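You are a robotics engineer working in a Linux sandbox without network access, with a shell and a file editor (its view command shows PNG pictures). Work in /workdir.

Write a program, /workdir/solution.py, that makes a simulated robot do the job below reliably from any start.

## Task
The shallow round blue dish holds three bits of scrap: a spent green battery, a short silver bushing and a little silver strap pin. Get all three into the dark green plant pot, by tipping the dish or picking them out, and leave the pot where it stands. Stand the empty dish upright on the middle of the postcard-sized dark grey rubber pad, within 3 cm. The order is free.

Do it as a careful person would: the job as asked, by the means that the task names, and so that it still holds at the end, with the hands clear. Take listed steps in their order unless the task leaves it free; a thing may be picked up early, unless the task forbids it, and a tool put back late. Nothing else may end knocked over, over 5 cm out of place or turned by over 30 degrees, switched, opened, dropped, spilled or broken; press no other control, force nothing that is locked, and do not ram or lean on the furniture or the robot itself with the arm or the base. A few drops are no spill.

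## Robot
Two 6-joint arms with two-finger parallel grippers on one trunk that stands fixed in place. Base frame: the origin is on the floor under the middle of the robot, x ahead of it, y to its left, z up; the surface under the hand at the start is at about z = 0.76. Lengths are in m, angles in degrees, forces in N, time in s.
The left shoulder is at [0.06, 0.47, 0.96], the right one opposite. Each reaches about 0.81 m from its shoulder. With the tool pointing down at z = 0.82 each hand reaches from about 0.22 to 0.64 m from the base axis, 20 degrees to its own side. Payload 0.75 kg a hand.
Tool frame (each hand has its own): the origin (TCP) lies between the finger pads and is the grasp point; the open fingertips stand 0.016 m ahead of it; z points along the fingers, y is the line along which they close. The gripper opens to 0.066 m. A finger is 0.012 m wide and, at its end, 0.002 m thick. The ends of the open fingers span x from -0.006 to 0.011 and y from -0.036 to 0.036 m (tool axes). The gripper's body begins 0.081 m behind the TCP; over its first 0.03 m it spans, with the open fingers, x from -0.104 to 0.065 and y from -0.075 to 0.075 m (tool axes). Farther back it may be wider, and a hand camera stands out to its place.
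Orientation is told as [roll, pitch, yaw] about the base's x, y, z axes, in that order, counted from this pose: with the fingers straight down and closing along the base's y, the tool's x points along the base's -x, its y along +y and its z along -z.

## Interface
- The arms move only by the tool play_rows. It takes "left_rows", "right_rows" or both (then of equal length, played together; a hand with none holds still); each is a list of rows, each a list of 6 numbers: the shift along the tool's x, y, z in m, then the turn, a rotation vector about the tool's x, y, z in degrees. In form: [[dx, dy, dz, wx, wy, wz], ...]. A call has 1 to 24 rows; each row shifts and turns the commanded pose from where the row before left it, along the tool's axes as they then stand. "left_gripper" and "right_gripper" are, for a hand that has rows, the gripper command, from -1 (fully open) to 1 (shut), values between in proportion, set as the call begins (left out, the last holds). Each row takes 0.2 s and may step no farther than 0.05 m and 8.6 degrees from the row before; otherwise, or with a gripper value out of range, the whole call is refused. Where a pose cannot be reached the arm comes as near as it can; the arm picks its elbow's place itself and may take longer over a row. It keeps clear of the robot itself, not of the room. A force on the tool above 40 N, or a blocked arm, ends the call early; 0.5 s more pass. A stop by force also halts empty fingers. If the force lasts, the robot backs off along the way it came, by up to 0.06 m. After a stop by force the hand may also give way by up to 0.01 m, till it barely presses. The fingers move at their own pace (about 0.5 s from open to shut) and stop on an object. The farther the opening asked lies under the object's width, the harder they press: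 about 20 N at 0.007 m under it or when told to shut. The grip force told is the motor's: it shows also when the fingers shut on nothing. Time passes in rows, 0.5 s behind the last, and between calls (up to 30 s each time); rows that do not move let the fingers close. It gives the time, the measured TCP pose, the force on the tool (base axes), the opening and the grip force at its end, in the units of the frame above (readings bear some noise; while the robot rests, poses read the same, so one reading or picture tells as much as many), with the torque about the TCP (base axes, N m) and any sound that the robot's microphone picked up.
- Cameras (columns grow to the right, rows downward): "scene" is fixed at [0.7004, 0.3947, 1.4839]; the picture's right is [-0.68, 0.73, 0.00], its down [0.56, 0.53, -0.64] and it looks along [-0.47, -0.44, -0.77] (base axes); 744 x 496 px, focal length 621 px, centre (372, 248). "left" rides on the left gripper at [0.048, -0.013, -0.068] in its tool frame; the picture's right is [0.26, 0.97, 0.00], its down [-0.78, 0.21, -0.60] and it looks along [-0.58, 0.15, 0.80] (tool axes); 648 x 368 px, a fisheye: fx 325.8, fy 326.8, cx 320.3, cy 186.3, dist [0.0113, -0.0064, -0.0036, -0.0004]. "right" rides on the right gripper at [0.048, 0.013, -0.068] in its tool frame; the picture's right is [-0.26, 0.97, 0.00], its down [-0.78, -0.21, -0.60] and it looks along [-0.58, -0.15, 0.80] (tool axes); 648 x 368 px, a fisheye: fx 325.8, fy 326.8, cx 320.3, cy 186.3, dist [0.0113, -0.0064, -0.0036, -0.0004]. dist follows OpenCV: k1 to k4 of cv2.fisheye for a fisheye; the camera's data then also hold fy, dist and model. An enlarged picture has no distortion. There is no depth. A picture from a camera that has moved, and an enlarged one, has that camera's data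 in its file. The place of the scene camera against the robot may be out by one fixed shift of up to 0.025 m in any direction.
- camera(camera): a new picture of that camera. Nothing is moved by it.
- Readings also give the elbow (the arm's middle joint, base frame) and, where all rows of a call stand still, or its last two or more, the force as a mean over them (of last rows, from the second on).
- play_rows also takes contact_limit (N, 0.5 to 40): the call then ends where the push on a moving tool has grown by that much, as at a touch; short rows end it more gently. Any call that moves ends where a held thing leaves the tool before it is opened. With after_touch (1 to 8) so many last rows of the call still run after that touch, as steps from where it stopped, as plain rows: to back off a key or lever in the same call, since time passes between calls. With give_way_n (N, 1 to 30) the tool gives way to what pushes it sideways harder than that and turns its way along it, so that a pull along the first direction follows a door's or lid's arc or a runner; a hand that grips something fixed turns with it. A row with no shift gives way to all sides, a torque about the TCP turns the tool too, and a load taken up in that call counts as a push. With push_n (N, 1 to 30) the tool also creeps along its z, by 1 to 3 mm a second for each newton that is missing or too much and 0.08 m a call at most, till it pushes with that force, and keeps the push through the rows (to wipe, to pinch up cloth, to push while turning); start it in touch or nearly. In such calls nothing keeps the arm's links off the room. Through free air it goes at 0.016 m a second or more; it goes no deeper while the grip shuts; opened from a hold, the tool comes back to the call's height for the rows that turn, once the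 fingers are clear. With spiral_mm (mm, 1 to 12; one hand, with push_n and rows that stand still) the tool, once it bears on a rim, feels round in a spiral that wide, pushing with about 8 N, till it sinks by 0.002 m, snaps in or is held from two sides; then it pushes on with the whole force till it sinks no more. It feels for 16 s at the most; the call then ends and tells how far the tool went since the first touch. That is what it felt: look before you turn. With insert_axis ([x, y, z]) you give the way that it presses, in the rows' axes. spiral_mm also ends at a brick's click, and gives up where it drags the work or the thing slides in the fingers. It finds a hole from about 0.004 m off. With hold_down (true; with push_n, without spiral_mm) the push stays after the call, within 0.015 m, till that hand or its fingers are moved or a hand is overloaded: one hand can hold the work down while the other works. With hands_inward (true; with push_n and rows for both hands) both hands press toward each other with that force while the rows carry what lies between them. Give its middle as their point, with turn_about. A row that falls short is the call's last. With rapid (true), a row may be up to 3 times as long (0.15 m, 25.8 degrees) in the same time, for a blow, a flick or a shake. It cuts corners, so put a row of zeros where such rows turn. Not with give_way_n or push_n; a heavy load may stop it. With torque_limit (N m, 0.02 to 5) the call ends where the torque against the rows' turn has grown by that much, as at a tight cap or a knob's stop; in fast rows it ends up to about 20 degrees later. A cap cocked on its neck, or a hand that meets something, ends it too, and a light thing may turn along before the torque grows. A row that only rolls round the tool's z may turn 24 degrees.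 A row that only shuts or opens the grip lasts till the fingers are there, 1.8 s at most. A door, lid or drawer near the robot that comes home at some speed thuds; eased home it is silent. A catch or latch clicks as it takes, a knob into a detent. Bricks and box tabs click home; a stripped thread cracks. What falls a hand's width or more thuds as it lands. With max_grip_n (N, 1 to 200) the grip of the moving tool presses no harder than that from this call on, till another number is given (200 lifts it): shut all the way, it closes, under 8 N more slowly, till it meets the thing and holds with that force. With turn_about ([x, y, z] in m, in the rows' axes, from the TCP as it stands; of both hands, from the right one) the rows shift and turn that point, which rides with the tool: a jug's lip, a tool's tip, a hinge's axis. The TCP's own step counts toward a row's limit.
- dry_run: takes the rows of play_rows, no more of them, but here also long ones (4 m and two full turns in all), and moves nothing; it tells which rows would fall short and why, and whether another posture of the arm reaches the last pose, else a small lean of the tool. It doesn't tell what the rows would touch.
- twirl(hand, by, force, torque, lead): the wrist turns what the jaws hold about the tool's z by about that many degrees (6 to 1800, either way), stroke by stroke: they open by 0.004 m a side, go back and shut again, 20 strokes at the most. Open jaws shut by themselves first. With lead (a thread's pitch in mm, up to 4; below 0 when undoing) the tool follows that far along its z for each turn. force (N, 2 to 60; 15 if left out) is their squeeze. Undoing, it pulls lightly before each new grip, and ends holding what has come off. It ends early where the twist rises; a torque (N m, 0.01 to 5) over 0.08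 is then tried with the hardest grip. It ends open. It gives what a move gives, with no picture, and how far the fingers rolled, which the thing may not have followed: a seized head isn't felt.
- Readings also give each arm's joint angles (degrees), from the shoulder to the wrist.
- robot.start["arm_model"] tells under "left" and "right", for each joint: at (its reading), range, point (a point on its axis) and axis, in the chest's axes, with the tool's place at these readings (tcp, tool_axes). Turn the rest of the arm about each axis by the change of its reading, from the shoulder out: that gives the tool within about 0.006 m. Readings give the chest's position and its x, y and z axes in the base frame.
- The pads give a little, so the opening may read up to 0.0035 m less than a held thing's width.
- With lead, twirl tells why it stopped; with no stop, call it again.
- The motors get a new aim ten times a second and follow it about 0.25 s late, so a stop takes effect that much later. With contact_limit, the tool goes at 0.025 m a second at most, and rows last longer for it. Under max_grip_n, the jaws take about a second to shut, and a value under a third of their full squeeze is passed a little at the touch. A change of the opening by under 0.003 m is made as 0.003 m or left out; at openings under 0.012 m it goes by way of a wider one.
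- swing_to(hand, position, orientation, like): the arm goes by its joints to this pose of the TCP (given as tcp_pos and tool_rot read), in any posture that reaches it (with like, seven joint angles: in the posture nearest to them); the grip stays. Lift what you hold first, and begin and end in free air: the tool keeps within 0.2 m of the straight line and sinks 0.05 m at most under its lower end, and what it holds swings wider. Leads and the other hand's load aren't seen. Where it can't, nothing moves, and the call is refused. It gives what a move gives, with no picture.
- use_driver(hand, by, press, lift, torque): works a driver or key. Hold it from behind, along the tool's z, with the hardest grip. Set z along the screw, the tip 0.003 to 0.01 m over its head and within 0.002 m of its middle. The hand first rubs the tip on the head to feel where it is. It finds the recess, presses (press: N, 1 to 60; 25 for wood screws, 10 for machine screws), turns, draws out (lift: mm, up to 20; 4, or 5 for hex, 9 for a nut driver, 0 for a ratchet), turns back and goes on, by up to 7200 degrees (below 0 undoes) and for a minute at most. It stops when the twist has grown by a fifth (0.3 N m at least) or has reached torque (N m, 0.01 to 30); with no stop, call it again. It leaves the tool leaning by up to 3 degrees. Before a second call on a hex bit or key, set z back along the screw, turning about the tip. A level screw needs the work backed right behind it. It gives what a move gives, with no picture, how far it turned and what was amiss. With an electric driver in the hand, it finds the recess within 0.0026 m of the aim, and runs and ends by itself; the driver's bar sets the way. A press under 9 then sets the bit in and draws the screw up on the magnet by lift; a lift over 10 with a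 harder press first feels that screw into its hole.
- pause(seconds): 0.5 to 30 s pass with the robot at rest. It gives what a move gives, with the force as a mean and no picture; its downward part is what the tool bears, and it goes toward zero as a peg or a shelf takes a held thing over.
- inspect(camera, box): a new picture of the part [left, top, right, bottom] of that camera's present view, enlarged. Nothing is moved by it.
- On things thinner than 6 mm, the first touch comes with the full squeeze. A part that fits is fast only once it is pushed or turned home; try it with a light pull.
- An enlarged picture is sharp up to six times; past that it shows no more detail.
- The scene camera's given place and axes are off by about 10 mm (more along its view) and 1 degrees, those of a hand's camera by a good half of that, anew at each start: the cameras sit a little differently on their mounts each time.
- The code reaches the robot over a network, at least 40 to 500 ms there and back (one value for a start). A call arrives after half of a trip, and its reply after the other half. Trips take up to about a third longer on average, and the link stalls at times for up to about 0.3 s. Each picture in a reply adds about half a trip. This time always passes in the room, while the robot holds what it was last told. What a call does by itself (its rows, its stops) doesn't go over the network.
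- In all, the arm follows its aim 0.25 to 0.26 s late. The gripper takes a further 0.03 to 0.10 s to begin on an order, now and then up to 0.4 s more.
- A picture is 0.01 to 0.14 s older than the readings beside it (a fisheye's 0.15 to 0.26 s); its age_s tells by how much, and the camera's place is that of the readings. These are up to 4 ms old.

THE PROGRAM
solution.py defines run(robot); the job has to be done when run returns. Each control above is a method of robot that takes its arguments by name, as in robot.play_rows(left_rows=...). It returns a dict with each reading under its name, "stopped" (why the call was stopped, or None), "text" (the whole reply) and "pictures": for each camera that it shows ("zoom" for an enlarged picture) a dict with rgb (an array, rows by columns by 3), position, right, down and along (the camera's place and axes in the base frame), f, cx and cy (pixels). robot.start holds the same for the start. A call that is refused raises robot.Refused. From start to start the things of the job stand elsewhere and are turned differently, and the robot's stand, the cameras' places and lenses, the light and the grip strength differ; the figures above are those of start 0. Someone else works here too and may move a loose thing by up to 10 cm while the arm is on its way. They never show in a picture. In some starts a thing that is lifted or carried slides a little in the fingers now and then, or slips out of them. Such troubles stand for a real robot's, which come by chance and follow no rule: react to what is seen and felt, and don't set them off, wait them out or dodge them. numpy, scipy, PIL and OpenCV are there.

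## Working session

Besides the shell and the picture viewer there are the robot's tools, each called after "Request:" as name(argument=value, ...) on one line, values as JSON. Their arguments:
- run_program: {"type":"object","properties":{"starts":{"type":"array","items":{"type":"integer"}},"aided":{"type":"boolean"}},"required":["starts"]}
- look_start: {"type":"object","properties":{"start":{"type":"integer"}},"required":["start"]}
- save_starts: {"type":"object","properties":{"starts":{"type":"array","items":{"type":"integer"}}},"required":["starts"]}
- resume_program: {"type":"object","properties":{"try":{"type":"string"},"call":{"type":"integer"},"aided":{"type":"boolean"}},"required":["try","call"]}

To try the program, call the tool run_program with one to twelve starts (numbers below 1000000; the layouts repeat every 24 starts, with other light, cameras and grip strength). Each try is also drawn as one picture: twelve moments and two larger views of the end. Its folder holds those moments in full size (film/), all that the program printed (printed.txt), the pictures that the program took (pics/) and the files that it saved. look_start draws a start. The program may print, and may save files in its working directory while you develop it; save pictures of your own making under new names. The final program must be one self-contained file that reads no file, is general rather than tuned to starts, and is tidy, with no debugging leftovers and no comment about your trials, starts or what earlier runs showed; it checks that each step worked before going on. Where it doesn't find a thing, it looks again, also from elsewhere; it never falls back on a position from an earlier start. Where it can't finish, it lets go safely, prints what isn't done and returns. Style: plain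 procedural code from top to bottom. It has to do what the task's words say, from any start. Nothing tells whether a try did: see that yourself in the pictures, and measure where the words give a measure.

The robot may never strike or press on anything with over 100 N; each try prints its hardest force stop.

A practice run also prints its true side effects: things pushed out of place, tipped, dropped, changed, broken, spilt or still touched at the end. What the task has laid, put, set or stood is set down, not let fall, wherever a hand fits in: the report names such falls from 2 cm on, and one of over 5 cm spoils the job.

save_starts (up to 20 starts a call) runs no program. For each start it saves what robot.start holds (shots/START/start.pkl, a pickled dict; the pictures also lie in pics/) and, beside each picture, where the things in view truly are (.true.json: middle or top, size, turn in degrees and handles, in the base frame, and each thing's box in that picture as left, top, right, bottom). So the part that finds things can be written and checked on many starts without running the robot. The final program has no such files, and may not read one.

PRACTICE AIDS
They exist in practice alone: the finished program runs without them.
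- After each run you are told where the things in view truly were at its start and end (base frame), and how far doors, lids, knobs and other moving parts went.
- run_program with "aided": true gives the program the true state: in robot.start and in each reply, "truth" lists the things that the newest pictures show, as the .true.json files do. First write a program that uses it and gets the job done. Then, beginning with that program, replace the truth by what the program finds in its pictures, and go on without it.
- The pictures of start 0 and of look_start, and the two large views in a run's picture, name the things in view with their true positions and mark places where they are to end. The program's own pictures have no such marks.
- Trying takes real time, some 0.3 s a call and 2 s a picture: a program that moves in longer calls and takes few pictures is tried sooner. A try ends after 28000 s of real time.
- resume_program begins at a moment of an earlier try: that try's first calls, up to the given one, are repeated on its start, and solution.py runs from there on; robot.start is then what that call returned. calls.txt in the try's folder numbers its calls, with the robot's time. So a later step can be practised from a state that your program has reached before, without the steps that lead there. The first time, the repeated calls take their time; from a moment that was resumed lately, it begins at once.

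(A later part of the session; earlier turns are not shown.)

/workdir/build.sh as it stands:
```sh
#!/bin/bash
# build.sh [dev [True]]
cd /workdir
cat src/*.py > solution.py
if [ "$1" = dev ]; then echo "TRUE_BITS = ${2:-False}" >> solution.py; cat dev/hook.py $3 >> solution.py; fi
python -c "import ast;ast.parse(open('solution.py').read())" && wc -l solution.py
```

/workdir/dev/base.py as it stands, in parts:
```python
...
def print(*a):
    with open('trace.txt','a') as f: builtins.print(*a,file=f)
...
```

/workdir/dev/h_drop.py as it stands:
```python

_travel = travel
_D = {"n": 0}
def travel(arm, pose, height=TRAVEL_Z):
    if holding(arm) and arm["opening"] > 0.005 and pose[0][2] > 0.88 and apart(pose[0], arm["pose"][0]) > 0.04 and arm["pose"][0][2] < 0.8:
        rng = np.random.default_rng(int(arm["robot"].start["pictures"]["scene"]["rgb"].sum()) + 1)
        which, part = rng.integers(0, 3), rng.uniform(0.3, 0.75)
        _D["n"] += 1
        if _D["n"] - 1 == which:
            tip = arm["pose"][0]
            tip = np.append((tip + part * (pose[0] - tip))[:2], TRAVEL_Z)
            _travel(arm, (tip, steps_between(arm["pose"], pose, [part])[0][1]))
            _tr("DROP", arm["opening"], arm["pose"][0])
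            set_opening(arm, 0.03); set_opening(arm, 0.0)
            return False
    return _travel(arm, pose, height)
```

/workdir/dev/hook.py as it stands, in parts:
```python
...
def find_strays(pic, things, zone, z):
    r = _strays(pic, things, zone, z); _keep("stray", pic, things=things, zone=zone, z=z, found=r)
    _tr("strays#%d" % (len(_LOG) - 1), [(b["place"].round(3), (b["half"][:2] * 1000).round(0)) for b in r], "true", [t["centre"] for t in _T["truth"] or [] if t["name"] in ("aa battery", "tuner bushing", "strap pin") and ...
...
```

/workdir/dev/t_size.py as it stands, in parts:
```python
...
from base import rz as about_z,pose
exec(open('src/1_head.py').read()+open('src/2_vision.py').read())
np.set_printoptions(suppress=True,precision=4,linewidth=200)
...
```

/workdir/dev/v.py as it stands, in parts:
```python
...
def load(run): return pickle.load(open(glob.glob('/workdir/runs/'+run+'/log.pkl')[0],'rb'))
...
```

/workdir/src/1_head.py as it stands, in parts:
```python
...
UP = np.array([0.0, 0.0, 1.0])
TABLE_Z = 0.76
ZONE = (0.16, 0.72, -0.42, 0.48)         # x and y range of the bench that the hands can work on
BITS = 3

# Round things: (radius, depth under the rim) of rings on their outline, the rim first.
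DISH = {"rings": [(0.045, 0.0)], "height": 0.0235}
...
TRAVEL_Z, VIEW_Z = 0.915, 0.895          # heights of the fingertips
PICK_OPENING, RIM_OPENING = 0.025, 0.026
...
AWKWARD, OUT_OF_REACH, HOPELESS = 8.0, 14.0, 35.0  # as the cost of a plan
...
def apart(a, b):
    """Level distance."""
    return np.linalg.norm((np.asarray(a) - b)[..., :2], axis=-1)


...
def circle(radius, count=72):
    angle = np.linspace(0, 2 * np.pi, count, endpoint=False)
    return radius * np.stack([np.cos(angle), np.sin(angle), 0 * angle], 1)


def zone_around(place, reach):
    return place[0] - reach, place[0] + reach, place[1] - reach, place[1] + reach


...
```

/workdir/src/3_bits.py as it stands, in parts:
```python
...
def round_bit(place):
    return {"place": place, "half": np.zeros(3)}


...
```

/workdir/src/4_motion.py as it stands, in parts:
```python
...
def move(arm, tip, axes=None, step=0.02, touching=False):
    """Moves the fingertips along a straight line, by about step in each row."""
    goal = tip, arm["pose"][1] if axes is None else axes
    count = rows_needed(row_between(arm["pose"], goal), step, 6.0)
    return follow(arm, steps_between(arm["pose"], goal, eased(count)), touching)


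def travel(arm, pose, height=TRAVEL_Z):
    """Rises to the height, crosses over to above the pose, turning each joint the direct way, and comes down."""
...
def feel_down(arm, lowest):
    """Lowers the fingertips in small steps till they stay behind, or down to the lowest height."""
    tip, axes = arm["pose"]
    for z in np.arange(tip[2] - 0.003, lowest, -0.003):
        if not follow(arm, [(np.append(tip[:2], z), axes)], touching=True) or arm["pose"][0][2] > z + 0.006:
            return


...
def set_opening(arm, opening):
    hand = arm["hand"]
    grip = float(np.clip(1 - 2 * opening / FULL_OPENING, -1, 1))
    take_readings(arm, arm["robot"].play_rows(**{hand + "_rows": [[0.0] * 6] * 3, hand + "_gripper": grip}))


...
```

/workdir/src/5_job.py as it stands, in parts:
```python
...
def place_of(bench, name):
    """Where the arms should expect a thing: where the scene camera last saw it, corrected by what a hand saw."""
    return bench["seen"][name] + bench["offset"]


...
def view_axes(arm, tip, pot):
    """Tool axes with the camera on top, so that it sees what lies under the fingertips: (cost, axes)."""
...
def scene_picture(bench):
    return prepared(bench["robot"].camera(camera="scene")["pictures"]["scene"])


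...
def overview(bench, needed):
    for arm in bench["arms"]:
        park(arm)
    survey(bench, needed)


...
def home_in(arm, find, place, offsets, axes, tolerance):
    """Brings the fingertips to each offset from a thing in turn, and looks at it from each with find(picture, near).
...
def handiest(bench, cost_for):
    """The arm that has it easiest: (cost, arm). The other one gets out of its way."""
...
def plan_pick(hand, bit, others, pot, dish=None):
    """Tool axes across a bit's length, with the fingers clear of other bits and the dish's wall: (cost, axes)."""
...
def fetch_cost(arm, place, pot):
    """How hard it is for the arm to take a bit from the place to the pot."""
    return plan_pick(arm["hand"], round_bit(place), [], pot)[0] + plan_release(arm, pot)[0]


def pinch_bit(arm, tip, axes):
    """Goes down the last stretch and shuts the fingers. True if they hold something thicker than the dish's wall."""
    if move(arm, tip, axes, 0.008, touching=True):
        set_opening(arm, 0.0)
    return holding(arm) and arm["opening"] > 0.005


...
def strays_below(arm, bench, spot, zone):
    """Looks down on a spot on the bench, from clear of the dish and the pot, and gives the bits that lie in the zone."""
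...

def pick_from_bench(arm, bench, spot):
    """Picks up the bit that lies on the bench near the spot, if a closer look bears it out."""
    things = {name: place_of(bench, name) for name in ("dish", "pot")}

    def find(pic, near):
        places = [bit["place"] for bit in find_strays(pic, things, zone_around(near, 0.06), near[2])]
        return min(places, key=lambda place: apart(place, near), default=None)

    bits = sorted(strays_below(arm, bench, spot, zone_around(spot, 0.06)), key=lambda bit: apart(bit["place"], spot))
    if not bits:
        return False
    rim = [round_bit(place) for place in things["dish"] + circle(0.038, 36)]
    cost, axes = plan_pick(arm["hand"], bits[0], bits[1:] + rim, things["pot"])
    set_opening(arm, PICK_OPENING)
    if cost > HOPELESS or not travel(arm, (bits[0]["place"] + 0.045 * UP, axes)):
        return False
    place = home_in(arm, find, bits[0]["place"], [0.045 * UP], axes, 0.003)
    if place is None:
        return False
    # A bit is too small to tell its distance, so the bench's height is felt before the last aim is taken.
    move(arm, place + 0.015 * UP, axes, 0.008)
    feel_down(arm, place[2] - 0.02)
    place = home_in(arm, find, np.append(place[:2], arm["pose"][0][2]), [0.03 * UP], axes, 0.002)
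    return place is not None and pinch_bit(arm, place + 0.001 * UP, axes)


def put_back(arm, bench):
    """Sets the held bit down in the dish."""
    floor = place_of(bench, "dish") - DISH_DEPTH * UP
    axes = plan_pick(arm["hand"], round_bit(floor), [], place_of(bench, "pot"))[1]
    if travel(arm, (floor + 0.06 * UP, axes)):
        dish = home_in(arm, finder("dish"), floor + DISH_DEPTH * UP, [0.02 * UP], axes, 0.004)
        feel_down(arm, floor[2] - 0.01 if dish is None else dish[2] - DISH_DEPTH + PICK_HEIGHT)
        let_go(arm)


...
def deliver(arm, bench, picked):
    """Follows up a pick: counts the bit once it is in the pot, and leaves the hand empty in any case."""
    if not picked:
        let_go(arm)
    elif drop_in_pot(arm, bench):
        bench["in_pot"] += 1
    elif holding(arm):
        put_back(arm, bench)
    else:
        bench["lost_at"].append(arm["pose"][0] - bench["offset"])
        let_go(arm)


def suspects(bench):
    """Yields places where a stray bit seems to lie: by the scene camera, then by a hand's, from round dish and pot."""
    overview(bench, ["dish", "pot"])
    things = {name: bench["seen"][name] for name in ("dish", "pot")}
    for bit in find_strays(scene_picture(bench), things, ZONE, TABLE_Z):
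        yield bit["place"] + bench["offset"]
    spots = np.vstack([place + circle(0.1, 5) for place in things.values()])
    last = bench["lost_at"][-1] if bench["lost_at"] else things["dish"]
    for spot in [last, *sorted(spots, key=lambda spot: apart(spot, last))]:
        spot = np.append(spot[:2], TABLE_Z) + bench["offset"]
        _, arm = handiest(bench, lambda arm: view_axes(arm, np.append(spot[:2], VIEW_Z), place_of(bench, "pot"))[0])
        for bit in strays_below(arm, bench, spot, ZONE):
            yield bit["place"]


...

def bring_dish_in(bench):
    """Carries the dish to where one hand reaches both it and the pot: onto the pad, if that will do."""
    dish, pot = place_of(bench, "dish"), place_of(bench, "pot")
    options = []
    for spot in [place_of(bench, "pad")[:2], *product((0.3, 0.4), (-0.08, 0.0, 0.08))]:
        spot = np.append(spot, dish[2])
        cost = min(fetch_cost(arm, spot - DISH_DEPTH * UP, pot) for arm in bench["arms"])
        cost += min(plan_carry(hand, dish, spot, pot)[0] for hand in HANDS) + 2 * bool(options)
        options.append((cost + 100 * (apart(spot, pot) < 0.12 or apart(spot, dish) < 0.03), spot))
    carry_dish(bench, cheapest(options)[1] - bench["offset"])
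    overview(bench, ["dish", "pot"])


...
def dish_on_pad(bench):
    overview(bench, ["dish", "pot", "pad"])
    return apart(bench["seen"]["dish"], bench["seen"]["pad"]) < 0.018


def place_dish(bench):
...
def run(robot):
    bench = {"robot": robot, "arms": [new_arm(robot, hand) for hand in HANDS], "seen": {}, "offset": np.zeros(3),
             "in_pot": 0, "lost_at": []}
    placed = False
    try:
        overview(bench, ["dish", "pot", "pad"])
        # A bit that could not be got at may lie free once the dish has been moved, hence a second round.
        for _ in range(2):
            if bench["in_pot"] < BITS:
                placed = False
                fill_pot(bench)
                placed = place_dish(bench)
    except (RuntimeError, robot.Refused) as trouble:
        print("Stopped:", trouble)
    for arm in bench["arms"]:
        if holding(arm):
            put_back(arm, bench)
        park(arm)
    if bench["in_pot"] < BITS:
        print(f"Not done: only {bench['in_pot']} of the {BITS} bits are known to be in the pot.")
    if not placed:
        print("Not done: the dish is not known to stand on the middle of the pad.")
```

```bash
cd /workdir && for s in 26 28; do echo == $s; awk '/DROP/{p=1} p' runs/014_start$s/trace.txt | grep -vE "plan_release|park ->|mount|scene|grip 0.066|see#" | sed -E 's/ deg \[[^]]*\] q \[[^]]*\] st [0-9.]+//; s/ +/ /g; s/drift.*//; s/array//g' | cut -c1-170 | head -130; done
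```

```text
== 26
 96.5 DROP 0.0083 [0.4343 0.0289 0.9182]
 98.0 grip 0.03 -> 0.0304 
 99.5 grip 0.0 -> 0.0 
 99.5 drop_in_pot -> False
 101.0 grip 0.025 -> 0.0251 
 102.3 go l [0.435 0.029 0.919] err [ 0.8 -0.5 1.3] F [20.6, -21.1, 2.3] w 0.0251 
 102.3 handiest -> (0.67, 'left')
 107.3 go l [0.451 0.082 0.895] err [0.7 0.2 0.6] F [18.4, -14.2, 0.0] w 0.066 
 107.3 bits#16 [0.4514 0.0812 0.7658] 0.039 [0.44, 0.01] [(([-16.4, 15.6]), ([-0., 0.]))] true [([-16., 16.])]
 107.3 plan_pick 1.72 [0.64 0.77 0. ] [ 0.08 -0.07 -0.99]
 110.3 grip 0.025 -> 0.0251 
 118.3 go l [0.435 0.097 0.81 ] err [-0. -0.6 0.4] F [4.6, -3.1, 5.9] w 0.0251 
 119.6 go l [0.435 0.097 0.81 ] err [-0.3 -0.4 -0.1] F [2.6, -3.1, 4.3] w 0.0251 
 121.7 go l [0.434 0.096 0.794] err [-0.6 -0.3 -0.9] F [1.4, -1.1, 5.2] w 0.0251 
 121.7 home_in -> [0.4502 0.0801 0.7826]
 124.0 go l [0.434 0.096 0.77 ] err [ 0.3 -0.4 0.8] F [2.8, -4.0, 4.2] w 0.0251 
 125.7 grip 0.0 -> 0.0102 
 125.7 pick_from_dish -> True
 129.4 go l [0.435 0.096 0.915] err [-1.2 0.4 -0.9] F [-1.1, 1.4, -8.6] w 0.0102 
 137.6 go l [ 0.432 -0.025 0.904] err [0.6 0.7 1.3] F [3.6, -3.5, 5.9] w 0.0102 
 139.7 go l [ 0.439 -0.034 0.888] err [ 0.7 1.5 -1.1] F [-13.0, 15.8, 0.6] w 0.0102 
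 139.7 home_in -> [ 0.447 -0.0625 0.8458]
 141.8 go l [ 0.447 -0.062 0.888] err [-0.8 0.3 -1.5] F [-15.5, 19.7, -1.8] w 0.0102 
 143.7 go l [ 0.447 -0.062 0.856] err [ 1. -1. 1.2] F [4.2, -4.4, 5.3] w 0.0102 
 146.1 grip 0.0242 -> 0.0244 
 146.1 drop_in_pot -> True
 146.1 handiest -> (0.61, 'left')
 152.1 go l [ 0.448 -0.063 0.915] err [-0.2 0.8 2.4] F [-2.8, 2.6, -9.2] w 0.066 
 155.5 go l [0.451 0.081 0.895] err [ 1.6 -0.6 0.1] F [1.7, -1.7, 6.3] w 0.066 
 155.5 bits#24 [0.4508 0.0819 0.7658] 0.039 [0.01] [] true []
 157.7 go l [0.453 0.081 0.915] err [0.3 1.4 0.4] F [5.8, -3.8, -6.0] w 0.066 
 164.9 go l [0.31 0.47 1.03] err [ 2.4 0.2 -0.8] F [2.5, -1.1, -7.4] w 0.066 
 164.9 strays#27 [(([ 0.542, -0.372, 0.76 ]), ([-0., 5.]))] true [[0.421, -0.031, 0.765]]
 164.9 handiest -> (0.59, 'right')
 176.7 go r [ 0.536 -0.378 0.895] err [-1.6 -1. -3.6] F [0.4, -1.0, 3.7] w 0.066 
 176.7 strays#30 [(([ 0.595, -0.324, 0.759]), ([0., 4.])), (([ 0.553, -0.361, 0.759]), ([0., 0.])), (([ 0.558, -0.388, 0.759]), ([-2., 9.]))] true [[0.421, -0.031, 0.765]
 176.7 plan_pick 0.3 [-0.98 -0.19 0. ] [ 0.02 -0.1 -0.99]
 179.5 grip 0.025 -> 0.0251 
 191.6 go r [ 0.558 -0.388 0.804] err [-1.3 0.5 -2.4] F [3.6, 1.4, 5.4] w 0.0251 
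 192.9 go r [ 0.558 -0.388 0.804] err [-0.6 -0.5 -2.5] F [21.4, 4.5, -5.0] w 0.0251 
 192.9 strays#33 [(([ 0.55 , -0.372, 0.759]), ([0., 0.])), (([ 0.559, -0.429, 0.759]), ([-1., 7.]))] true [[0.421, -0.031, 0.765]]
 195.2 go r [ 0.55 -0.372 0.804] err [-0.6 -0.5 -2.2] F [21.4, 3.9, -4.3] w 0.0251 
 195.2 strays#36 [(([ 0.546, -0.36 , 0.759]), ([-0., 0.])), (([ 0.553, -0.386, 0.759]), ([-2., 11.]))] true [[0.421, -0.031, 0.765]]
 197.4 go r [ 0.546 -0.36 0.804] err [-0.3 -0.7 -0.9] F [18.2, 3.7, -4.5] w 0.0251 
 197.4 strays#39 [(([ 0.553, -0.381, 0.759]), ([-2., 10.]))] true [[0.421, -0.031, 0.765]]
 199.6 go r [ 0.553 -0.381 0.804] err [0.7 1.2 0.3] F [-18.7, -2.6, 1.3] w 0.0251 
 199.6 strays#42 [(([ 0.55 , -0.369, 0.759]), ([0., 0.])), (([ 0.556, -0.402, 0.759]), ([-2., 7.]))] true [[0.421, -0.031, 0.765]]
 199.6 home_in -> None
 199.6 pick_from_bench -> False
 201.5 grip 0.025 -> 0.0251 
 203.4 go r [ 0.554 -0.38 0.845] err [-2. -1.3 -1.4] F [-1.1, -0.8, -9.6] w 0.0251 
 203.4 handiest -> (0.31, 'right')
 207.3 go r [ 0.553 -0.381 0.915] err [-0.3 -0.3 -0.1] F [-1.6, -0.1, -8.8] w 0.066 
 214.3 go r [0.421 0.018 0.895] err [0.6 0.1 0.7] F [3.8, 4.7, 5.8] w 0.066 
 214.3 strays#45 [(([ 0.423, -0.034, 0.759]), ([0., 0.]))] true [[0.421, -0.031, 0.765]]
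 218.0 go r [0.422 0.018 0.915] err [-1. -0.6 1.7] F [-0.3, -2.3, -8.3] w 0.066 
 228.0 go r [ 0.31 -0.47 1.03] err [-0.6 1.1 0.4] F [1.7, 1.5, -7.8] w 0.066 
 228.0 handiest -> (47.65, 'left')
 239.4 go l [0.396 0.007 0.895] err [-1.7 -1.8 1.4] F [2.3, -4.6, 5.8] w 0.066 
 239.4 strays#48 [(([ 0.42 , -0.024, 0.759]), ([-0., 0.]))] true [[0.421, -0.031, 0.765]]
 239.4 plan_pick 10.18 [-0.64 -0.77 0. ] [ 0.38 -0.32 -0.87]
 242.3 grip 0.025 -> 0.0251 
 247.4 go l [ 0.42 -0.024 0.804] err [ 7.5 -10.6 37.7] F [1.8, -3.6, 24.2] w 0.0248 
 249.7 go l [ 0.42 -0.024 0.804] err [ 6. -10.1 37. ] F [-8.9, 13.4, 29.5] w 0.0251 
 249.7 strays#51 [(([ 0.421, -0.03 , 0.759]), ([0., 0.]))] true [[0.421, -0.031, 0.765]]
 252.3 STOP stopped in row 8 (left hand): the force on the tool passed its limit at 40 N (the readings are from after the stop); the commanded pose is now the measured on
 252.3 go l [ 0.421 -0.03 0.804] err [ 8.5 -7.9 38.1] F [6.0, -10.4, 0.8] w 0.0251 STOPPED
 252.3 home_in -> None
 252.3 pick_from_bench -> False
 253.6 grip 0.025 -> 0.0251 
 254.9 go l [ 0.429 -0.038 0.845] err [-3. 1.1 -3.1] F [-0.8, 1.4, -6.0] w 0.0251 
 254.9 handiest -> (0.21, 'left')
 258.9 go l [ 0.425 -0.037 0.915] err [-3.7 1.5 -8. ] F [-0.9, 1.9, -8.3] w 0.066 
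 261.6 go l [0.488 0.008 0.895] err [-1.2 -0.2 -6.7] F [1.9, -4.6, 5.2] w 0.066 
 261.6 strays#54 [(([ 0.421, -0.028, 0.759]), ([0., 1.])), (([ 0.553, -0.104, 0.759]), ([-0., 0.]))] true [[0.421, -0.031, 0.765]]
 261.6 handiest -> (18.5, 'left')
 267.4 go l [0.399 0.009 0.895] err [-0.3 0.6 0.6] F [11.2, -18.6, -2.4] w 0.066 
 267.4 strays#57 [(([ 0.421, -0.029, 0.759]), ([1., 3.]))] true [[0.421, -0.031, 0.765]]
 267.4 plan_pick 20.3 [-0.95 -0.3 0. ] [ 0.15 -0.48 -0.87]
 270.1 grip 0.025 -> 0.0248 
 286.5 go l [ 0.421 -0.029 0.804] err [-1.1 1.3 -4.4] F [2.9, -2.0, 5.0] w 0.0248 
 287.8 go l [ 0.421 -0.029 0.804] err [-0.4 0.7 0.2] F [13.1, -16.1, -5.9] w 0.0248 
 287.8 strays#60 [] true [[0.421, -0.031, 0.765]]
 287.8 home_in -> None
 287.8 pick_from_bench -> False
 289.5 grip 0.025 -> 0.0248 
 291.4 go l [ 0.42 -0.028 0.845] err [-1.3 1.5 -1.3] F [-2.0, 2.9, -8.2] w 0.0248 
 295.1 go l [ 0.419 -0.026 0.915] err [-1.2 0.8 -0.4] F [2.6, -3.7, -6.3] w 0.0248 
 303.5 go l [0.31 0.47 1.03] err [0.2 4.8 1.2] F [-0.9, -1.3, -9.4] w 0.0248 
 303.5 handiest -> (2.27, 'right')
 313.5 go r [ 0.553 -0.104 0.895] err [ 0.5 0. -4. ] F [4.1, 2.0, 6.1] w 0.066 
 313.5 strays#63 [] true [[0.421, -0.031, 0.765]]
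 313.5 pick_from_bench -> False
 315.4 grip 0.025 -> 0.0251 
 316.7 go r [ 0.553 -0.105 0.888] err [-0.2 1. -2.8] F [2.0, 2.7, 5.1] w 0.0251 
 316.7 handiest -> (0.2, 'right')
 320.2 go r [ 0.552 -0.104 0.915] err [-0.6 0.1 0.8] F [8.0, 5.9, -4.6] w 0.066 
 323.5 go r [0.494 0.003 0.895] err [ 0.4 -0.6 -0.2] F [5.4, 2.9, 5.2] w 0.066 
 323.5 strays#66 [(([ 0.427, -0.036, 0.759]), ([0., 1.]))] true [[0.421, -0.031, 0.765]]
 323.5 handiest -> (0.2, 'right')
 327.6 go r [0.494 0.003 0.915] err [-0.7 -0.5 1.7] F [-1.2, -1.4, -7.9] w 0.066 
 330.9 go r [0.37 0.023 0.895] err [-0.1 -0.4 -0.3] F [1.3, 0.5, 6.0] w 0.066 
 330.9 strays#69 [] true [[0.421, -0.031, 0.765]]
 330.9 handiest -> (0.19, 'right')
 334.9 go r [ 0.362 -0.006 0.895] err [0.1 0.4 1.2] F [13.2, 16.0, -1.8] w 0.066 
 334.9 strays#72 [] true [[0.421, -0.031, 0.765]]
 337.0 go r [ 0.362 -0.005 0.915] err [-0.3 -1. -0.4] F [-1.6, 0.3, -8.3] w 0.066 
 344.8 go r [ 0.31 -0.47 1.03] err [ 1.2 -1.6 -2. ] F [-0.4, 2.7, -9.3] w 0.066 
 344.8 handiest -> (0.47, 'left')
 358.4 go l [0.551 0.082 0.895] err [-4.8 -6.7 -1.4] F [3.5, -2.9, 6.5] w 0.066 
 358.4 strays#75 [] true [[0.421, -0.031, 0.765]]
 358.4 handiest -> (0.25, 'left')
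 362.7 go l [0.546 0.075 0.915] err [-3.5 -3.4 0.3] F [-2.6, 2.6, -8.5] w 0.066 
 366.7 go l [0.37 0.141 0.895] err [ 0.9 -3.8 5.4] F [0.9, -1.6, 5.1] w 0.066 
 366.7 strays#78 [(([ 0.417, -0.031, 0.759]), ([0., 2.]))] true [[0.421, -0.031, 0.765]]
 376.9 go l [0.31 0.47 1.03] err [-0.4 2.4 -0.2] F [1.4, -0.3, -8.1] w 0.066 
 376.9 handiest -> (0.48, 'right')
 386.9 go r [ 0.543 -0.064 0.895] err [-0.5 0.2 1.2] F [3.9, 2.4, 5.7] w 0.066 
 386.9 strays#81 [] true [[0.421, -0.031, 0.765]]
 389.9 go r [ 0.542 -0.064 0.915] err [-0.7 0. 1.1] F [0.0, -1.9, -8.5] w 0.066 
 397.8 go r [ 0.31 -0.47 1.03] err [ 1.2 -0.7 -1.7] F [11.6, 1.9, 3.7] w 0.066 
 397.8 handiest -> (0.34, 'left')
 408.4 go l [0.482 0.177 0.895] err [-2.5 -6.6 2.2] F [2.7, -2.3, 5.7] w 0.066 
 408.4 strays#84 [] true [[0.421, -0.031, 0.765]]
 411.1 go l [0.479 0.17 0.915] err [-2.9 -1.9 -0.3] F [-1.4, 2.0, -8.3] w 0.066 
 419.6 go l [0.31 0.47 1.03] err [-0. 3.3 0.9] F [10.4, -0.2, 1.3] w 0.066 
 419.6 handiest -> (0.33, 'right')
 427.8 go r [ 0.362 -0.123 0.895] err [0.3 0. 1. ] F [2.8, 0.0, 5.6] w 0.066 
 427.8 strays#87 [(([ 0.418, -0.026, 0.759]), ([0., 0.]))] true [[0.421, -0.031, 0.765]]
 427.8 handiest -> (0.2, 'right')
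== 28
 128.3 DROP 0.0089 [ 0.3823 -0.0573 0.9178]
 129.8 grip 0.03 -> 0.03 
 131.2 grip 0.0 -> 0.0 
 131.2 drop_in_pot -> False
 132.6 grip 0.025 -> 0.025 
 133.8 go l [ 0.382 -0.057 0.919] err [-0.5 -0.1 0.5] F [9.3, -12.3, -2.3] w 0.025 
 133.8 handiest -> (0.84, 'left')
 140.3 go l [0.45 0.028 0.895] err [ 1.3 -0.7 0.9] F [3.5, -2.9, 6.7] w 0.066 
 140.3 bits#24 [0.4492 0.0273 0.7667] 0.039 [0.01] [] true []
 142.2 go l [0.451 0.027 0.915] err [-0.8 2.2 -1.3] F [-0.4, 0.6, -9.2] w 0.066 
 149.9 go l [0.31 0.47 1.03] err [ 0.3 -0.2 -1.8] F [0.6, -0.9, -9.8] w 0.066 
 149.9 strays#27 [(([ 0.382, -0.064, 0.76 ]), ([-1., 0.]))] true [[0.386, -0.078, 0.768]]
 149.9 handiest -> (7.03, 'left')
 163.9 go l [ 0.393 -0.045 0.895] err [ 2.1 -0.4 4.6] F [4.2, -4.6, 6.5] w 0.066 
 163.9 strays#30 [(([ 0.386, -0.083, 0.76 ]), ([-0., 0.]))] true [[0.386, -0.078, 0.768]]
 163.9 plan_pick 8.3 [-0.98 0.17 0. ] [-0.09 -0.49 -0.87]
 166.4 grip 0.025 -> 0.0254 
 169.7 go l [ 0.386 -0.083 0.805] err [ 5.3 -10.8 40.3] F [1.0, 0.9, 24.2] w 0.0259 
 172.1 go l [ 0.386 -0.083 0.805] err [ 7.3 -9. 39.4] F [-6.8, 12.7, 29.4] w 0.0254 
 172.1 strays#33 [(([ 0.386, -0.081, 0.76 ]), ([-0., 0.]))] true [[0.386, -0.078, 0.768]]
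 174.2 STOP stopped in row 6 (left hand): the force on the tool passed its limit at 40 N (the readings are from after the stop); the commanded pose is now the measured on
 174.2 go l [ 0.386 -0.081 0.805] err [ 9.5 -10.5 40.2] F [-2.9, 2.6, 0.6] w 0.0254 STOPPED
 174.2 home_in -> None
 174.2 pick_from_bench -> False
 175.4 grip 0.025 -> 0.0254 
 176.7 go l [ 0.395 -0.092 0.845] err [ -1.4 3.4 -15.4] F [-4.2, 5.9, 3.4] w 0.0254 
 176.7 handiest -> (0.21, 'left')
 181.2 go l [ 0.392 -0.086 0.915] err [-2.3 2.7 -7.6] F [-0.4, 1.8, -8.7] w 0.0655 
 183.6 go l [ 0.385 -0.042 0.895] err [ 1.2 0.1 -1.4] F [3.2, -3.7, 6.2] w 0.0655 
 183.6 strays#36 [(([ 0.387, -0.083, 0.76 ]), ([-0., 0.]))] true [[0.386, -0.078, 0.768]]
 183.6 handiest -> (8.93, 'left')
 188.7 go l [ 0.403 -0.049 0.895] err [-0.4 1.5 -4. ] F [-15.0, 20.2, -0.4] w 0.0655 
 188.7 strays#39 [(([ 0.386, -0.084, 0.76 ]), ([-0., 0.]))] true [[0.386, -0.078, 0.768]]
 188.7 plan_pick 8.67 [-0.98 0.17 0. ] [-0.09 -0.49 -0.87]
 191.1 grip 0.025 -> 0.0254 
 194.3 go l [ 0.386 -0.084 0.805] err [-0.4 -0.2 -0.7] F [4.5, -4.3, 5.7] w 0.0254 
 195.6 go l [ 0.386 -0.084 0.805] err [-2. 0.6 -2. ] F [-16.8, 21.9, 1.9] w 0.0254 
 195.6 strays#42 [(([ 0.386, -0.073, 0.76 ]), ([0., 0.]))] true [[0.386, -0.078, 0.768]]
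 197.2 go l [ 0.386 -0.073 0.805] err [ 1. -1.4 -0.3] F [18.9, -23.9, -6.0] w 0.0254 
 197.2 strays#45 [(([ 0.386, -0.08 , 0.76 ]), ([-0., 0.]))] true [[0.386, -0.078, 0.768]]
 198.8 go l [ 0.386 -0.08 0.805] err [-0.1 1.2 -2.6] F [-17.2, 22.4, 2.7] w 0.0254 
 198.8 strays#48 [(([ 0.386, -0.078, 0.76 ]), ([0., 0.]))] true [[0.386, -0.078, 0.768]]
 198.8 home_in -> [ 0.3856 -0.0783 0.76 ]
 201.5 go l [ 0.386 -0.078 0.775] err [-0.4 0.5 0.8] F [-0.1, 0.9, 5.6] w 0.0254 
 202.5 go l [ 0.385 -0.078 0.773] err [ 0.4 -0.5 0.9] F [2.7, -2.9, 3.9] w 0.0254 
 203.6 go l [ 0.385 -0.078 0.77 ] err [ 0.1 -0.4 1.3] F [2.3, -3.4, 5.1] w 0.0254 
 204.8 go l [ 0.385 -0.078 0.767] err [ 0.2 -1.1 1. ] F [-8.1, 10.4, 5.4] w 0.0254 
 205.8 go l [ 0.385 -0.078 0.764] err [-0.7 -0.5 0.7] F [-7.0, 8.3, 5.1] w 0.0254 
 206.9 go l [ 0.385 -0.078 0.761] err [-0.4 -1. 3.7] F [-5.9, 9.3, 8.6] w 0.0257 
 207.9 go l [ 0.385 -0.078 0.758] err [ 0.7 -1.7 6.8] F [-15.5, 22.3, 12.3] w 0.0259 
 207.9 feel_down -> None
 209.8 go l [ 0.386 -0.078 0.795] err [-0.8 -0.4 2. ] F [7.3, -8.9, -8.4] w 0.0254 
 209.8 strays#51 [(([ 0.375, -0.08 , 0.765]), ([-5., 2.]))] true [[0.386, -0.078, 0.768]]
 211.5 go l [ 0.375 -0.08 0.795] err [ 0.3 -0.4 0.9] F [19.4, -22.6, -7.4] w 0.0254 
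 211.5 strays#54 [(([ 0.382, -0.079, 0.765]), ([0., 1.]))] true [[0.386, -0.078, 0.768]]
 213.2 go l [ 0.382 -0.079 0.795] err [-1. 0.8 -0.4] F [-17.3, 21.2, 3.4] w 0.0254 
 213.2 strays#57 [(([ 0.387, -0.073, 0.765]), ([-0., -0.]))] true [[0.386, -0.078, 0.768]]
 214.9 go l [ 0.387 -0.073 0.795] err [-1.9 -0.2 -0.5] F [13.8, -20.0, -7.3] w 0.0254 
 214.9 strays#60 [(([ 0.386, -0.08 , 0.765]), ([-0., 0.]))] true [[0.386, -0.078, 0.768]]
 214.9 home_in -> None
 214.9 pick_from_bench -> False
 216.6 grip 0.025 -> 0.0254 
 218.4 go l [ 0.385 -0.073 0.845] err [ 1. 0.4 -1.9] F [-3.0, 1.3, -8.4] w 0.0254 
 218.4 handiest -> (0.19, 'left')
 222.2 go l [ 0.387 -0.073 0.915] err [ 0.4 0.3 -1.2] F [-0.9, 1.3, -9.0] w 0.0655 
 224.7 go l [ 0.368 -0.031 0.895] err [ 2.3 -1.4 2.9] F [3.2, -3.6, 6.1] w 0.0655 
 224.7 strays#63 [] true [[0.386, -0.078, 0.768]]
 224.7 handiest -> (0.19, 'left')
 228.5 go l [ 0.392 -0.035 0.895] err [-0.1 1.4 -2.3] F [-14.8, 16.1, -0.6] w 0.0655 
 228.5 strays#66 [(([ 0.387, -0.083, 0.76 ]), ([-0., 0.]))] true [[0.386, -0.078, 0.768]]
 228.5 handiest -> (0.19, 'left')
 232.4 go l [ 0.393 -0.034 0.915] err [ 0.8 1.8 -0.6] F [-1.6, 0.1, -8.3] w 0.0655 
 235.5 go l [ 0.285 -0.066 0.895] err [ 0. -0.2 2. ] F [2.3, -4.8, 6.9] w 0.0655 
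 235.5 strays#69 [] true [[0.386, -0.078, 0.768]]
 237.8 go l [ 0.285 -0.067 0.915] err [-1.1 1.2 -1.4] F [-1.1, 1.9, -8.7] w 0.0655 
 245.0 go l [0.31 0.47 1.03] err [-0.3 0.3 1.1] F [-10.8, -2.6, -7.5] w 0.0655 
 245.0 handiest -> (0.35, 'right')
 253.6 go r [ 0.48 -0.068 0.895] err [-1.3 -2. -7.5] F [2.5, 1.2, 6.5] w 0.066 
 253.6 strays#72 [] true [[0.386, -0.078, 0.768]]
 253.6 handiest -> (0.2, 'right')
 258.1 go r [ 0.466 -0.125 0.895] err [-2.7 -0. -4.7] F [18.5, 12.9, -2.4] w 0.066 
 258.1 strays#75 [(([ 0.376, -0.075, 0.76 ]), ([-0., 0.])), (([ 0.528, -0.185, 0.76 ]), ([-0., 1.]))] true [[0.386, -0.078, 0.768]]
 258.1 handiest -> (0.46, 'right')
 263.9 go r [ 0.528 -0.185 0.895] err [-1. -0.6 -3.2] F [-18.3, -6.9, -1.2] w 0.066 
 263.9 strays#78 [] true [[0.386, -0.078, 0.768]]
 263.9 pick_from_bench -> False
 265.9 grip 0.025 -> 0.0254 
 267.1 go r [ 0.527 -0.186 0.892] err [ 0.3 -0.5 0. ] F [-4.9, -1.7, 2.8] w 0.0254 
 267.1 handiest -> (0.31, 'right')
 270.8 go r [ 0.527 -0.187 0.915] err [-0.7 0.2 -3.2] F [0.9, 1.7, -8.0] w 0.0655 
 275.8 go r [0.368 0.086 0.895] err [ 1.1 -0.4 1.2] F [2.0, 2.5, 5.8] w 0.0655 
 275.8 strays#81 [(([0.719, 0.174, 0.76 ]), ([0., 0.]))] true [[0.386, -0.078, 0.768]]
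 279.4 go r [0.37 0.086 0.915] err [-0.9 -0.7 0.8] F [1.7, 0.7, -8.5] w 0.0655 
 287.1 go r [ 0.31 -0.47 1.03] err [-0.6 1. 0.9] F [0.1, 1.7, -7.6] w 0.0655 
 287.1 handiest -> (44.49, 'left')
 298.5 go l [0.719 0.174 0.895] err [-3.1 -8.2 -8.6] F [4.7, -3.8, 4.0] w 0.0655 
 298.5 strays#84 [(([0.756, 0.121, 0.76 ]), ([-1., 7.]))] true [[0.386, -0.078, 0.768]]
 298.5 plan_pick 399.48 [-0.49 -0.87 0. ] [ 0.44 -0.24 -0.87]
 301.2 grip 0.025 -> 0.0254 
 301.2 pick_from_bench -> False
 302.4 grip 0.025 -> 0.0254 
 303.6 go l [0.715 0.166 0.884] err [-1.6 -1.8 -6.7] F [-7.7, 4.3, 5.8] w 0.0254 
 305.6 go l [0.713 0.165 0.915] err [-0.7 -0.5 0.7] F [-0.5, 1.4, -8.2] w 0.0254 
 315.4 go l [0.31 0.47 1.03] err [-0.9 4.7 -2.8] F [9.7, -1.0, -0.6] w 0.0254 
 315.4 handiest -> (0.32, 'right')
 322.9 go r [ 0.285 -0.184 0.895] err [0.6 0.1 0.8] F [1.7, -1.0, 6.4] w 0.0655 
 322.9 strays#87 [] true [[0.386, -0.078, 0.768]]
 322.9 handiest -> (0.2, 'right')
 326.4 go r [ 0.285 -0.184 0.915] err [-0.5 0.1 -0.8] F [1.0, 2.2, -9.9] w 0.0655 
 329.5 go r [ 0.397 -0.22 0.895] err [ 1.3 -0.1 0.8] F [0.4, 0.9, 6.4] w 0.0655 
 329.5 strays#90 [(([ 0.68 , -0.218, 0.76 ]), ([-2., 1.]))] true [[0.386, -0.078, 0.768]]
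 329.5 handiest -> (4.47, 'right')
 334.7 go r [ 0.397 -0.221 0.915] err [ 0.7 -0.2 -1.4] F [1.2, 0.2, -10.3] w 0.0655 
 339.1 go r [ 0.68 -0.218 0.895] err [-0.4 -0.6 -1.1] F [2.9, 1.1, 6.0] w 0.0655 
 339.1 strays#93 [] true [[0.386, -0.078, 0.768]]
 339.1 pick_from_bench -> False
 340.9 grip 0.025 -> 0.0254 
 342.2 go r [ 0.68 -0.219 0.893] err [-0.8 -0.8 -2.7] F [5.1, 1.5, 6.4] w 0.0254 
 343.9 go r [ 0.679 -0.22 0.915] err [ 0.6 -0.2 1.7] F [1.6, 0.5, -8.7] w 0.0254 
 351.9 go r [ 0.31 -0.47 1.03] err [ 0.9 -1.5 -0.9] F [9.3, -1.1, 1.1] w 0.0254 
 351.9 handiest -> (0.58, 'left')
 365.3 go l [0.549 0.027 0.895] err [-3.2 -5.2 4.5] F [1.7, -0.6, 5.9] w 0.0655 
 365.3 strays#96 [] true [[0.386, -0.078, 0.768]]
 365.3 handiest -> (0.21, 'left')
 369.1 go l [0.546 0.022 0.915] err [-2.7 -1.7 2.3] F [-1.0, 2.0, -9.1] w 0.0655 
 372.2 go l [0.48 0.122 0.895] err [ 2.1 -1.3 4.1] F [2.7, -3.0, 6.1] w 0.0655 
 372.2 strays#99 [] true [[0.386, -0.078, 0.768]]
 372.2 fetch_stray -> False
 372.2 handiest -> (0.86, 'left')
 378.4 go l [0.449 0.027 0.895] err [-0.7 -0. -0.4] F [-12.8, 20.2, -3.5] w 0.0655 
```

```bash
cd /workdir && cat > dev/t_clutter.py <<'E'
import json,glob,numpy as np
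for s in range(40):
    f=glob.glob(f'shots/{s}/pics/*scene*.true.json')
    if not f: continue
    T=json.load(open(f[0]))
    T=T if isinstance(T,list) else T.get('things',T)
    d={t['name']:t for t in T}
    job=('pick dish','plant pot','aa battery','tuner bushing','strap pin')
    out=[]
    for t in T:
        if t['name'] in job or 'pad' in t['name'] or 'centre' not in t: continue
        c=np.array(t['centre'][:2])
        dd=min(np.linalg.norm(c-d[n]['centre'][:2]) for n in job[:2] if n in d)
        out.append((round(float(dd),2),t['name'],np.round(t.get('size',[0]),2).tolist()))
    print(s,sorted(out)[:3])
E
python dev/t_clutter.py
```

```text
0 [(0.16, 'sanding block', [0.07, 0.04, 0.03]), (0.21, 'cross screwdriver', [0.2, 0.03, 0.03]), (0.25, 'flat screwdriver', [0.21, 0.03, 0.03])]
1 [(0.12, 'sanding block', [0.07, 0.04, 0.03])]
2 [(0.14, 'sanding block', [0.07, 0.04, 0.03]), (0.25, 'buffing cloth', [0])]
3 [(0.22, 'sanding block', [0.07, 0.04, 0.03])]
4 [(0.21, 'sanding block', [0.07, 0.04, 0.03]), (0.23, 'rosewood blank', [0.2, 0.05, 0.01]), (0.25, 'buffing cloth', [0])]
5 [(0.16, 'sanding block', [0.07, 0.04, 0.03]), (0.22, 'cross screwdriver', [0.2, 0.03, 0.03]), (0.25, 'buffing cloth', [0])]
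6 [(0.19, 'sanding block', [0.07, 0.04, 0.03])]
7 [(0.14, 'sanding block', [0.07, 0.04, 0.03]), (0.25, 'buffing cloth', [0]), (0.29, 'cross screwdriver', [0.2, 0.03, 0.03])]
8 [(0.14, 'sanding block', [0.07, 0.04, 0.03]), (0.23, 'rosewood blank', [0.2, 0.05, 0.01]), (0.25, 'buffing cloth', [0])]
9 [(0.12, 'sanding block', [0.07, 0.04, 0.03]), (0.25, 'buffing cloth', [0])]
10 [(0.14, 'sanding block', [0.07, 0.04, 0.03]), (0.22, 'rosewood blank', [0.2, 0.05, 0.01]), (0.25, 'buffing cloth', [0])]
11 [(0.18, 'sanding block', [0.07, 0.04, 0.03]), (0.25, 'buffing cloth', [0]), (0.3, 'cross screwdriver', [0.2, 0.03, 0.03])]
12 [(0.12, 'sanding block', [0.07, 0.04, 0.03]), (0.21, 'cross screwdriver', [0.2, 0.03, 0.03]), (0.24, 'flat screwdriver', [0.21, 0.03, 0.03])]
13 [(0.18, 'sanding block', [0.07, 0.04, 0.03]), (0.21, 'cross screwdriver', [0.2, 0.03, 0.03]), (0.23, 'rosewood blank', [0.2, 0.05, 0.01])]
14 [(0.12, 'sanding block', [0.07, 0.04, 0.03]), (0.25, 'buffing cloth', [0]), (0.25, 'cross screwdriver', [0.2, 0.03, 0.03])]
15 [(0.17, 'sanding block', [0.07, 0.04, 0.03]), (0.25, 'buffing cloth', [0]), (0.44, 'guitar pick', [0.02, 0.03, 0.0])]
16 [(0.13, 'sanding block', [0.07, 0.04, 0.03]), (0.23, 'rosewood blank', [0.2, 0.05, 0.01]), (0.27, 'cross screwdriver', [0.2, 0.03, 0.03])]
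17 [(0.16, 'sanding block', [0.07, 0.04, 0.03]), (0.25, 'buffing cloth', [0])]
18 [(0.17, 'sanding block', [0.07, 0.04, 0.03]), (0.24, 'cross screwdriver', [0.2, 0.03, 0.03]), (0.28, 'flat screwdriver', [0.21, 0.03, 0.03])]
19 [(0.11, 'sanding block', [0.07, 0.04, 0.03]), (0.25, 'buffing cloth', [0])]
20 []
21 [(0.19, 'sanding block', [0.07, 0.04, 0.03]), (0.25, 'buffing cloth', [0])]
22 [(0.15, 'sanding block', [0.07, 0.04, 0.03]), (0.18, 'cross screwdriver', [0.2, 0.03, 0.03]), (0.22, 'flat screwdriver', [0.21, 0.03, 0.03])]
23 [(0.14, 'sanding block', [0.07, 0.04, 0.03]), (0.28, 'cross screwdriver', [0.2, 0.03, 0.03])]
24 [(0.16, 'sanding block', [0.07, 0.04, 0.03])]
25 [(0.12, 'sanding block', [0.07, 0.04, 0.03]), (0.26, 'cross screwdriver', [0.2, 0.03, 0.03])]
26 [(0.14, 'sanding block', [0.07, 0.04, 0.03]), (0.31, 'cross screwdriver', [0.2, 0.03, 0.03]), (0.34, 'flat screwdriver', [0.21, 0.03, 0.03])]
27 [(0.22, 'sanding block', [0.07, 0.04, 0.03])]
28 [(0.21, 'sanding block', [0.07, 0.04, 0.03]), (0.23, 'rosewood blank', [0.2, 0.05, 0.01]), (0.25, 'buffing cloth', [0])]
29 [(0.16, 'sanding block', [0.07, 0.04, 0.03]), (0.22, 'cross screwdriver', [0.2, 0.03, 0.03]), (0.25, 'buffing cloth', [0])]
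30 [(0.19, 'sanding block', [0.07, 0.04, 0.03]), (0.22, 'cross screwdriver', [0.2, 0.03, 0.03]), (0.26, 'flat screwdriver', [0.21, 0.03, 0.03])]
31 []
32 [(0.14, 'sanding block', [0.07, 0.04, 0.03]), (0.23, 'rosewood blank', [0.2, 0.05, 0.01]), (0.25, 'buffing cloth', [0])]
33 [(0.12, 'sanding block', [0.07, 0.04, 0.03]), (0.23, 'rosewood blank', [0.2, 0.05, 0.01]), (0.25, 'buffing cloth', [0])]
34 [(0.14, 'sanding block', [0.07, 0.04, 0.03]), (0.25, 'buffing cloth', [0]), (0.33, 'cross screwdriver', [0.2, 0.03, 0.03])]
35 [(0.18, 'sanding block', [0.07, 0.04, 0.03]), (0.25, 'buffing cloth', [0])]
36 [(0.25, 'buffing cloth', [0]), (0.44, 'guitar pick', [0.02, 0.03, 0.0])]
37 [(0.18, 'sanding block', [0.07, 0.04, 0.03]), (0.21, 'cross screwdriver', [0.2, 0.03, 0.03]), (0.23, 'rosewood blank', [0.2, 0.05, 0.01])]
38 [(0.12, 'sanding block', [0.07, 0.04, 0.03]), (0.25, 'buffing cloth', [0]), (0.25, 'cross screwdriver', [0.2, 0.03, 0.03])]
39 [(0.17, 'sanding block', [0.07, 0.04, 0.03]), (0.23, 'rosewood blank', [0.2, 0.05, 0.01]), (0.3, 'cross screwdriver', [0.2, 0.03, 0.03])]
```

View /workdir/start0/pics/000_scene.png

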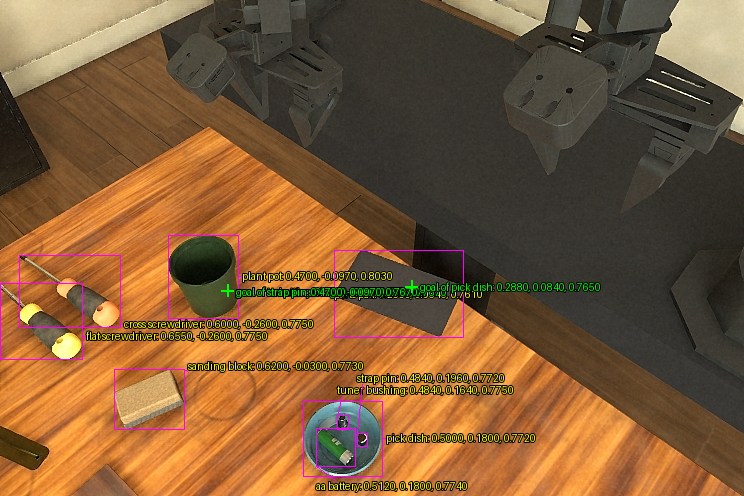

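```bash
cd /workdir && cp -r src src_bak14 && python - <<'E'
import re
p='src/5_job.py'; s=open(p).read()
old=s[s.index('def pick_from_bench'):s.index('def put_back')]
new='''def pick_from_bench(arm, bench, spot):
    """Picks up the bit that lies on the bench near the spot, if a closer look bears it out."""
    things = {name: place_of(bench, name) for name in ("dish", "pot")}

    def find(pic, near):
        places = [bit["place"] for bit in find_strays(pic, things, zone_around(near, 0.06), near[2])]
        return min(places, key=lambda place: apart(place, near), default=None)

    bits = sorted(strays_below(arm, bench, spot, zone_around(spot, 0.06)), key=lambda bit: apart(bit["place"], spot))
    if not bits:
        return False
    rim = [round_bit(place) for place in things["dish"] + circle(0.038, 36)]
    cost, axes = plan_pick(arm["hand"], bits[0], bits[1:] + rim, things["pot"])
    # The fingers go in and out along their own length, as the pot's rim may overhang the bit.
    rise = axes[:, 2] / axes[2, 2]
    clear = bits[0]["place"] + 0.1 * rise
    set_opening(arm, PICK_OPENING)
    if cost > HOPELESS or not travel(arm, (clear, axes)):
        return False
    place = home_in(arm, find, bits[0]["place"], [0.05 * rise], axes, 0.005)
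    if place is not None:
        # A bit is too small to tell its distance, so the bench's height is felt before the last aim is taken.
        move(arm, place + 0.015 * rise, axes, 0.008)
        feel_down(arm, place[2] - 0.02)
        place = home_in(arm, find, np.append(place[:2], arm["pose"][0][2]), [0.03 * rise], axes, 0.004)
    picked = place is not None and pinch_bit(arm, place + 0.001 * UP, axes)
    if not picked:
        set_opening(arm, PICK_OPENING)
    move(arm, clear, axes)
    return picked


'''
s=s.replace(old,new)
old=s[s.index('def suspects'):s.index('def bring_dish_in')]
new='''def suspects(bench, lost_at):
    """Yields places where a stray bit seems to lie: by the scene camera, then by a hand's, from round dish and pot."""
    overview(bench, ["dish", "pot"])
    things, zone = {name: bench["seen"][name] for name in ("dish", "pot")}, zone_around(lost_at, ROLL_REACH)
    for bit in find_strays(scene_picture(bench), things, zone, TABLE_Z):
        yield bit["place"] + bench["offset"]
    spots = np.vstack([place + circle(0.1, 5) for place in things.values()])
    for spot in [lost_at, *sorted(spots, key=lambda spot: apart(spot, lost_at))]:
        spot = np.append(spot[:2], TABLE_Z) + bench["offset"]
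        _, arm = handiest(bench, lambda arm: view_axes(arm, np.append(spot[:2], VIEW_Z), place_of(bench, "pot"))[0])
        for bit in strays_below(arm, bench, spot, zone):
            yield bit["place"]


def fetch_stray(bench):
    """Searches the bench for a missing bit and takes it to the pot. True if one was picked up."""
    tried = []
    for spot in suspects(bench, bench["lost_at"]):
        lay_there_before = find_strays(*bench["first_sight"], zone_around(spot - bench["offset"], 0.04), TABLE_Z)
        if not lay_there_before and sum(apart(spot, other) < 0.025 for other in tried) < 3:
            tried.append(spot)
            cost, arm = handiest(bench, lambda arm: fetch_cost(arm, spot, place_of(bench, "pot")))
            picked = cost < 2 * HOPELESS and pick_from_bench(arm, bench, spot)
            deliver(arm, bench, picked)
            if picked:
                return True
    return False


'''
s=s.replace(old,new)
s=s.replace('''bench["lost_at"].append(arm["pose"][0] - bench["offset"])''','''bench["lost_at"] = arm["pose"][0] - bench["offset"]''')
s=s.replace('''             "in_pot": 0, "lost_at": []}''','''             "in_pot": 0}''')
s=s.replace('''        overview(bench, ["dish", "pot", "pad"])
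        # A bit that''','''        overview(bench, ["dish", "pot", "pad"])
        bench["first_sight"] = scene_picture(bench), {name: bench["seen"][name] for name in ("dish", "pot")}
        bench["lost_at"] = bench["seen"]["dish"]
        # A bit that''')
open(p,'w').write(s)
p='src/1_head.py'; s=open(p).read()
s=s.replace('''BITS = 3
''','''BITS = 3
ROLL_REACH = 0.2                         # how far a bit may roll once it has slipped out of the fingers
''')
open(p,'w').write(s)
E
grep -n "lost_at" src/*.py
```

```text
src/5_job.py:276:        bench["lost_at"] = arm["pose"][0] - bench["offset"]
src/5_job.py:280:def suspects(bench, lost_at):
src/5_job.py:283:    things, zone = {name: bench["seen"][name] for name in ("dish", "pot")}, zone_around(lost_at, ROLL_REACH)
src/5_job.py:287:    for spot in [lost_at, *sorted(spots, key=lambda spot: apart(spot, lost_at))]:
src/5_job.py:297:    for spot in suspects(bench, bench["lost_at"]):
src/5_job.py:429:        bench["lost_at"] = bench["seen"]["dish"]
```

```bash
cd /workdir && ./build.sh dev False dev/h_drop.py
```

```text
1210 solution.py
```

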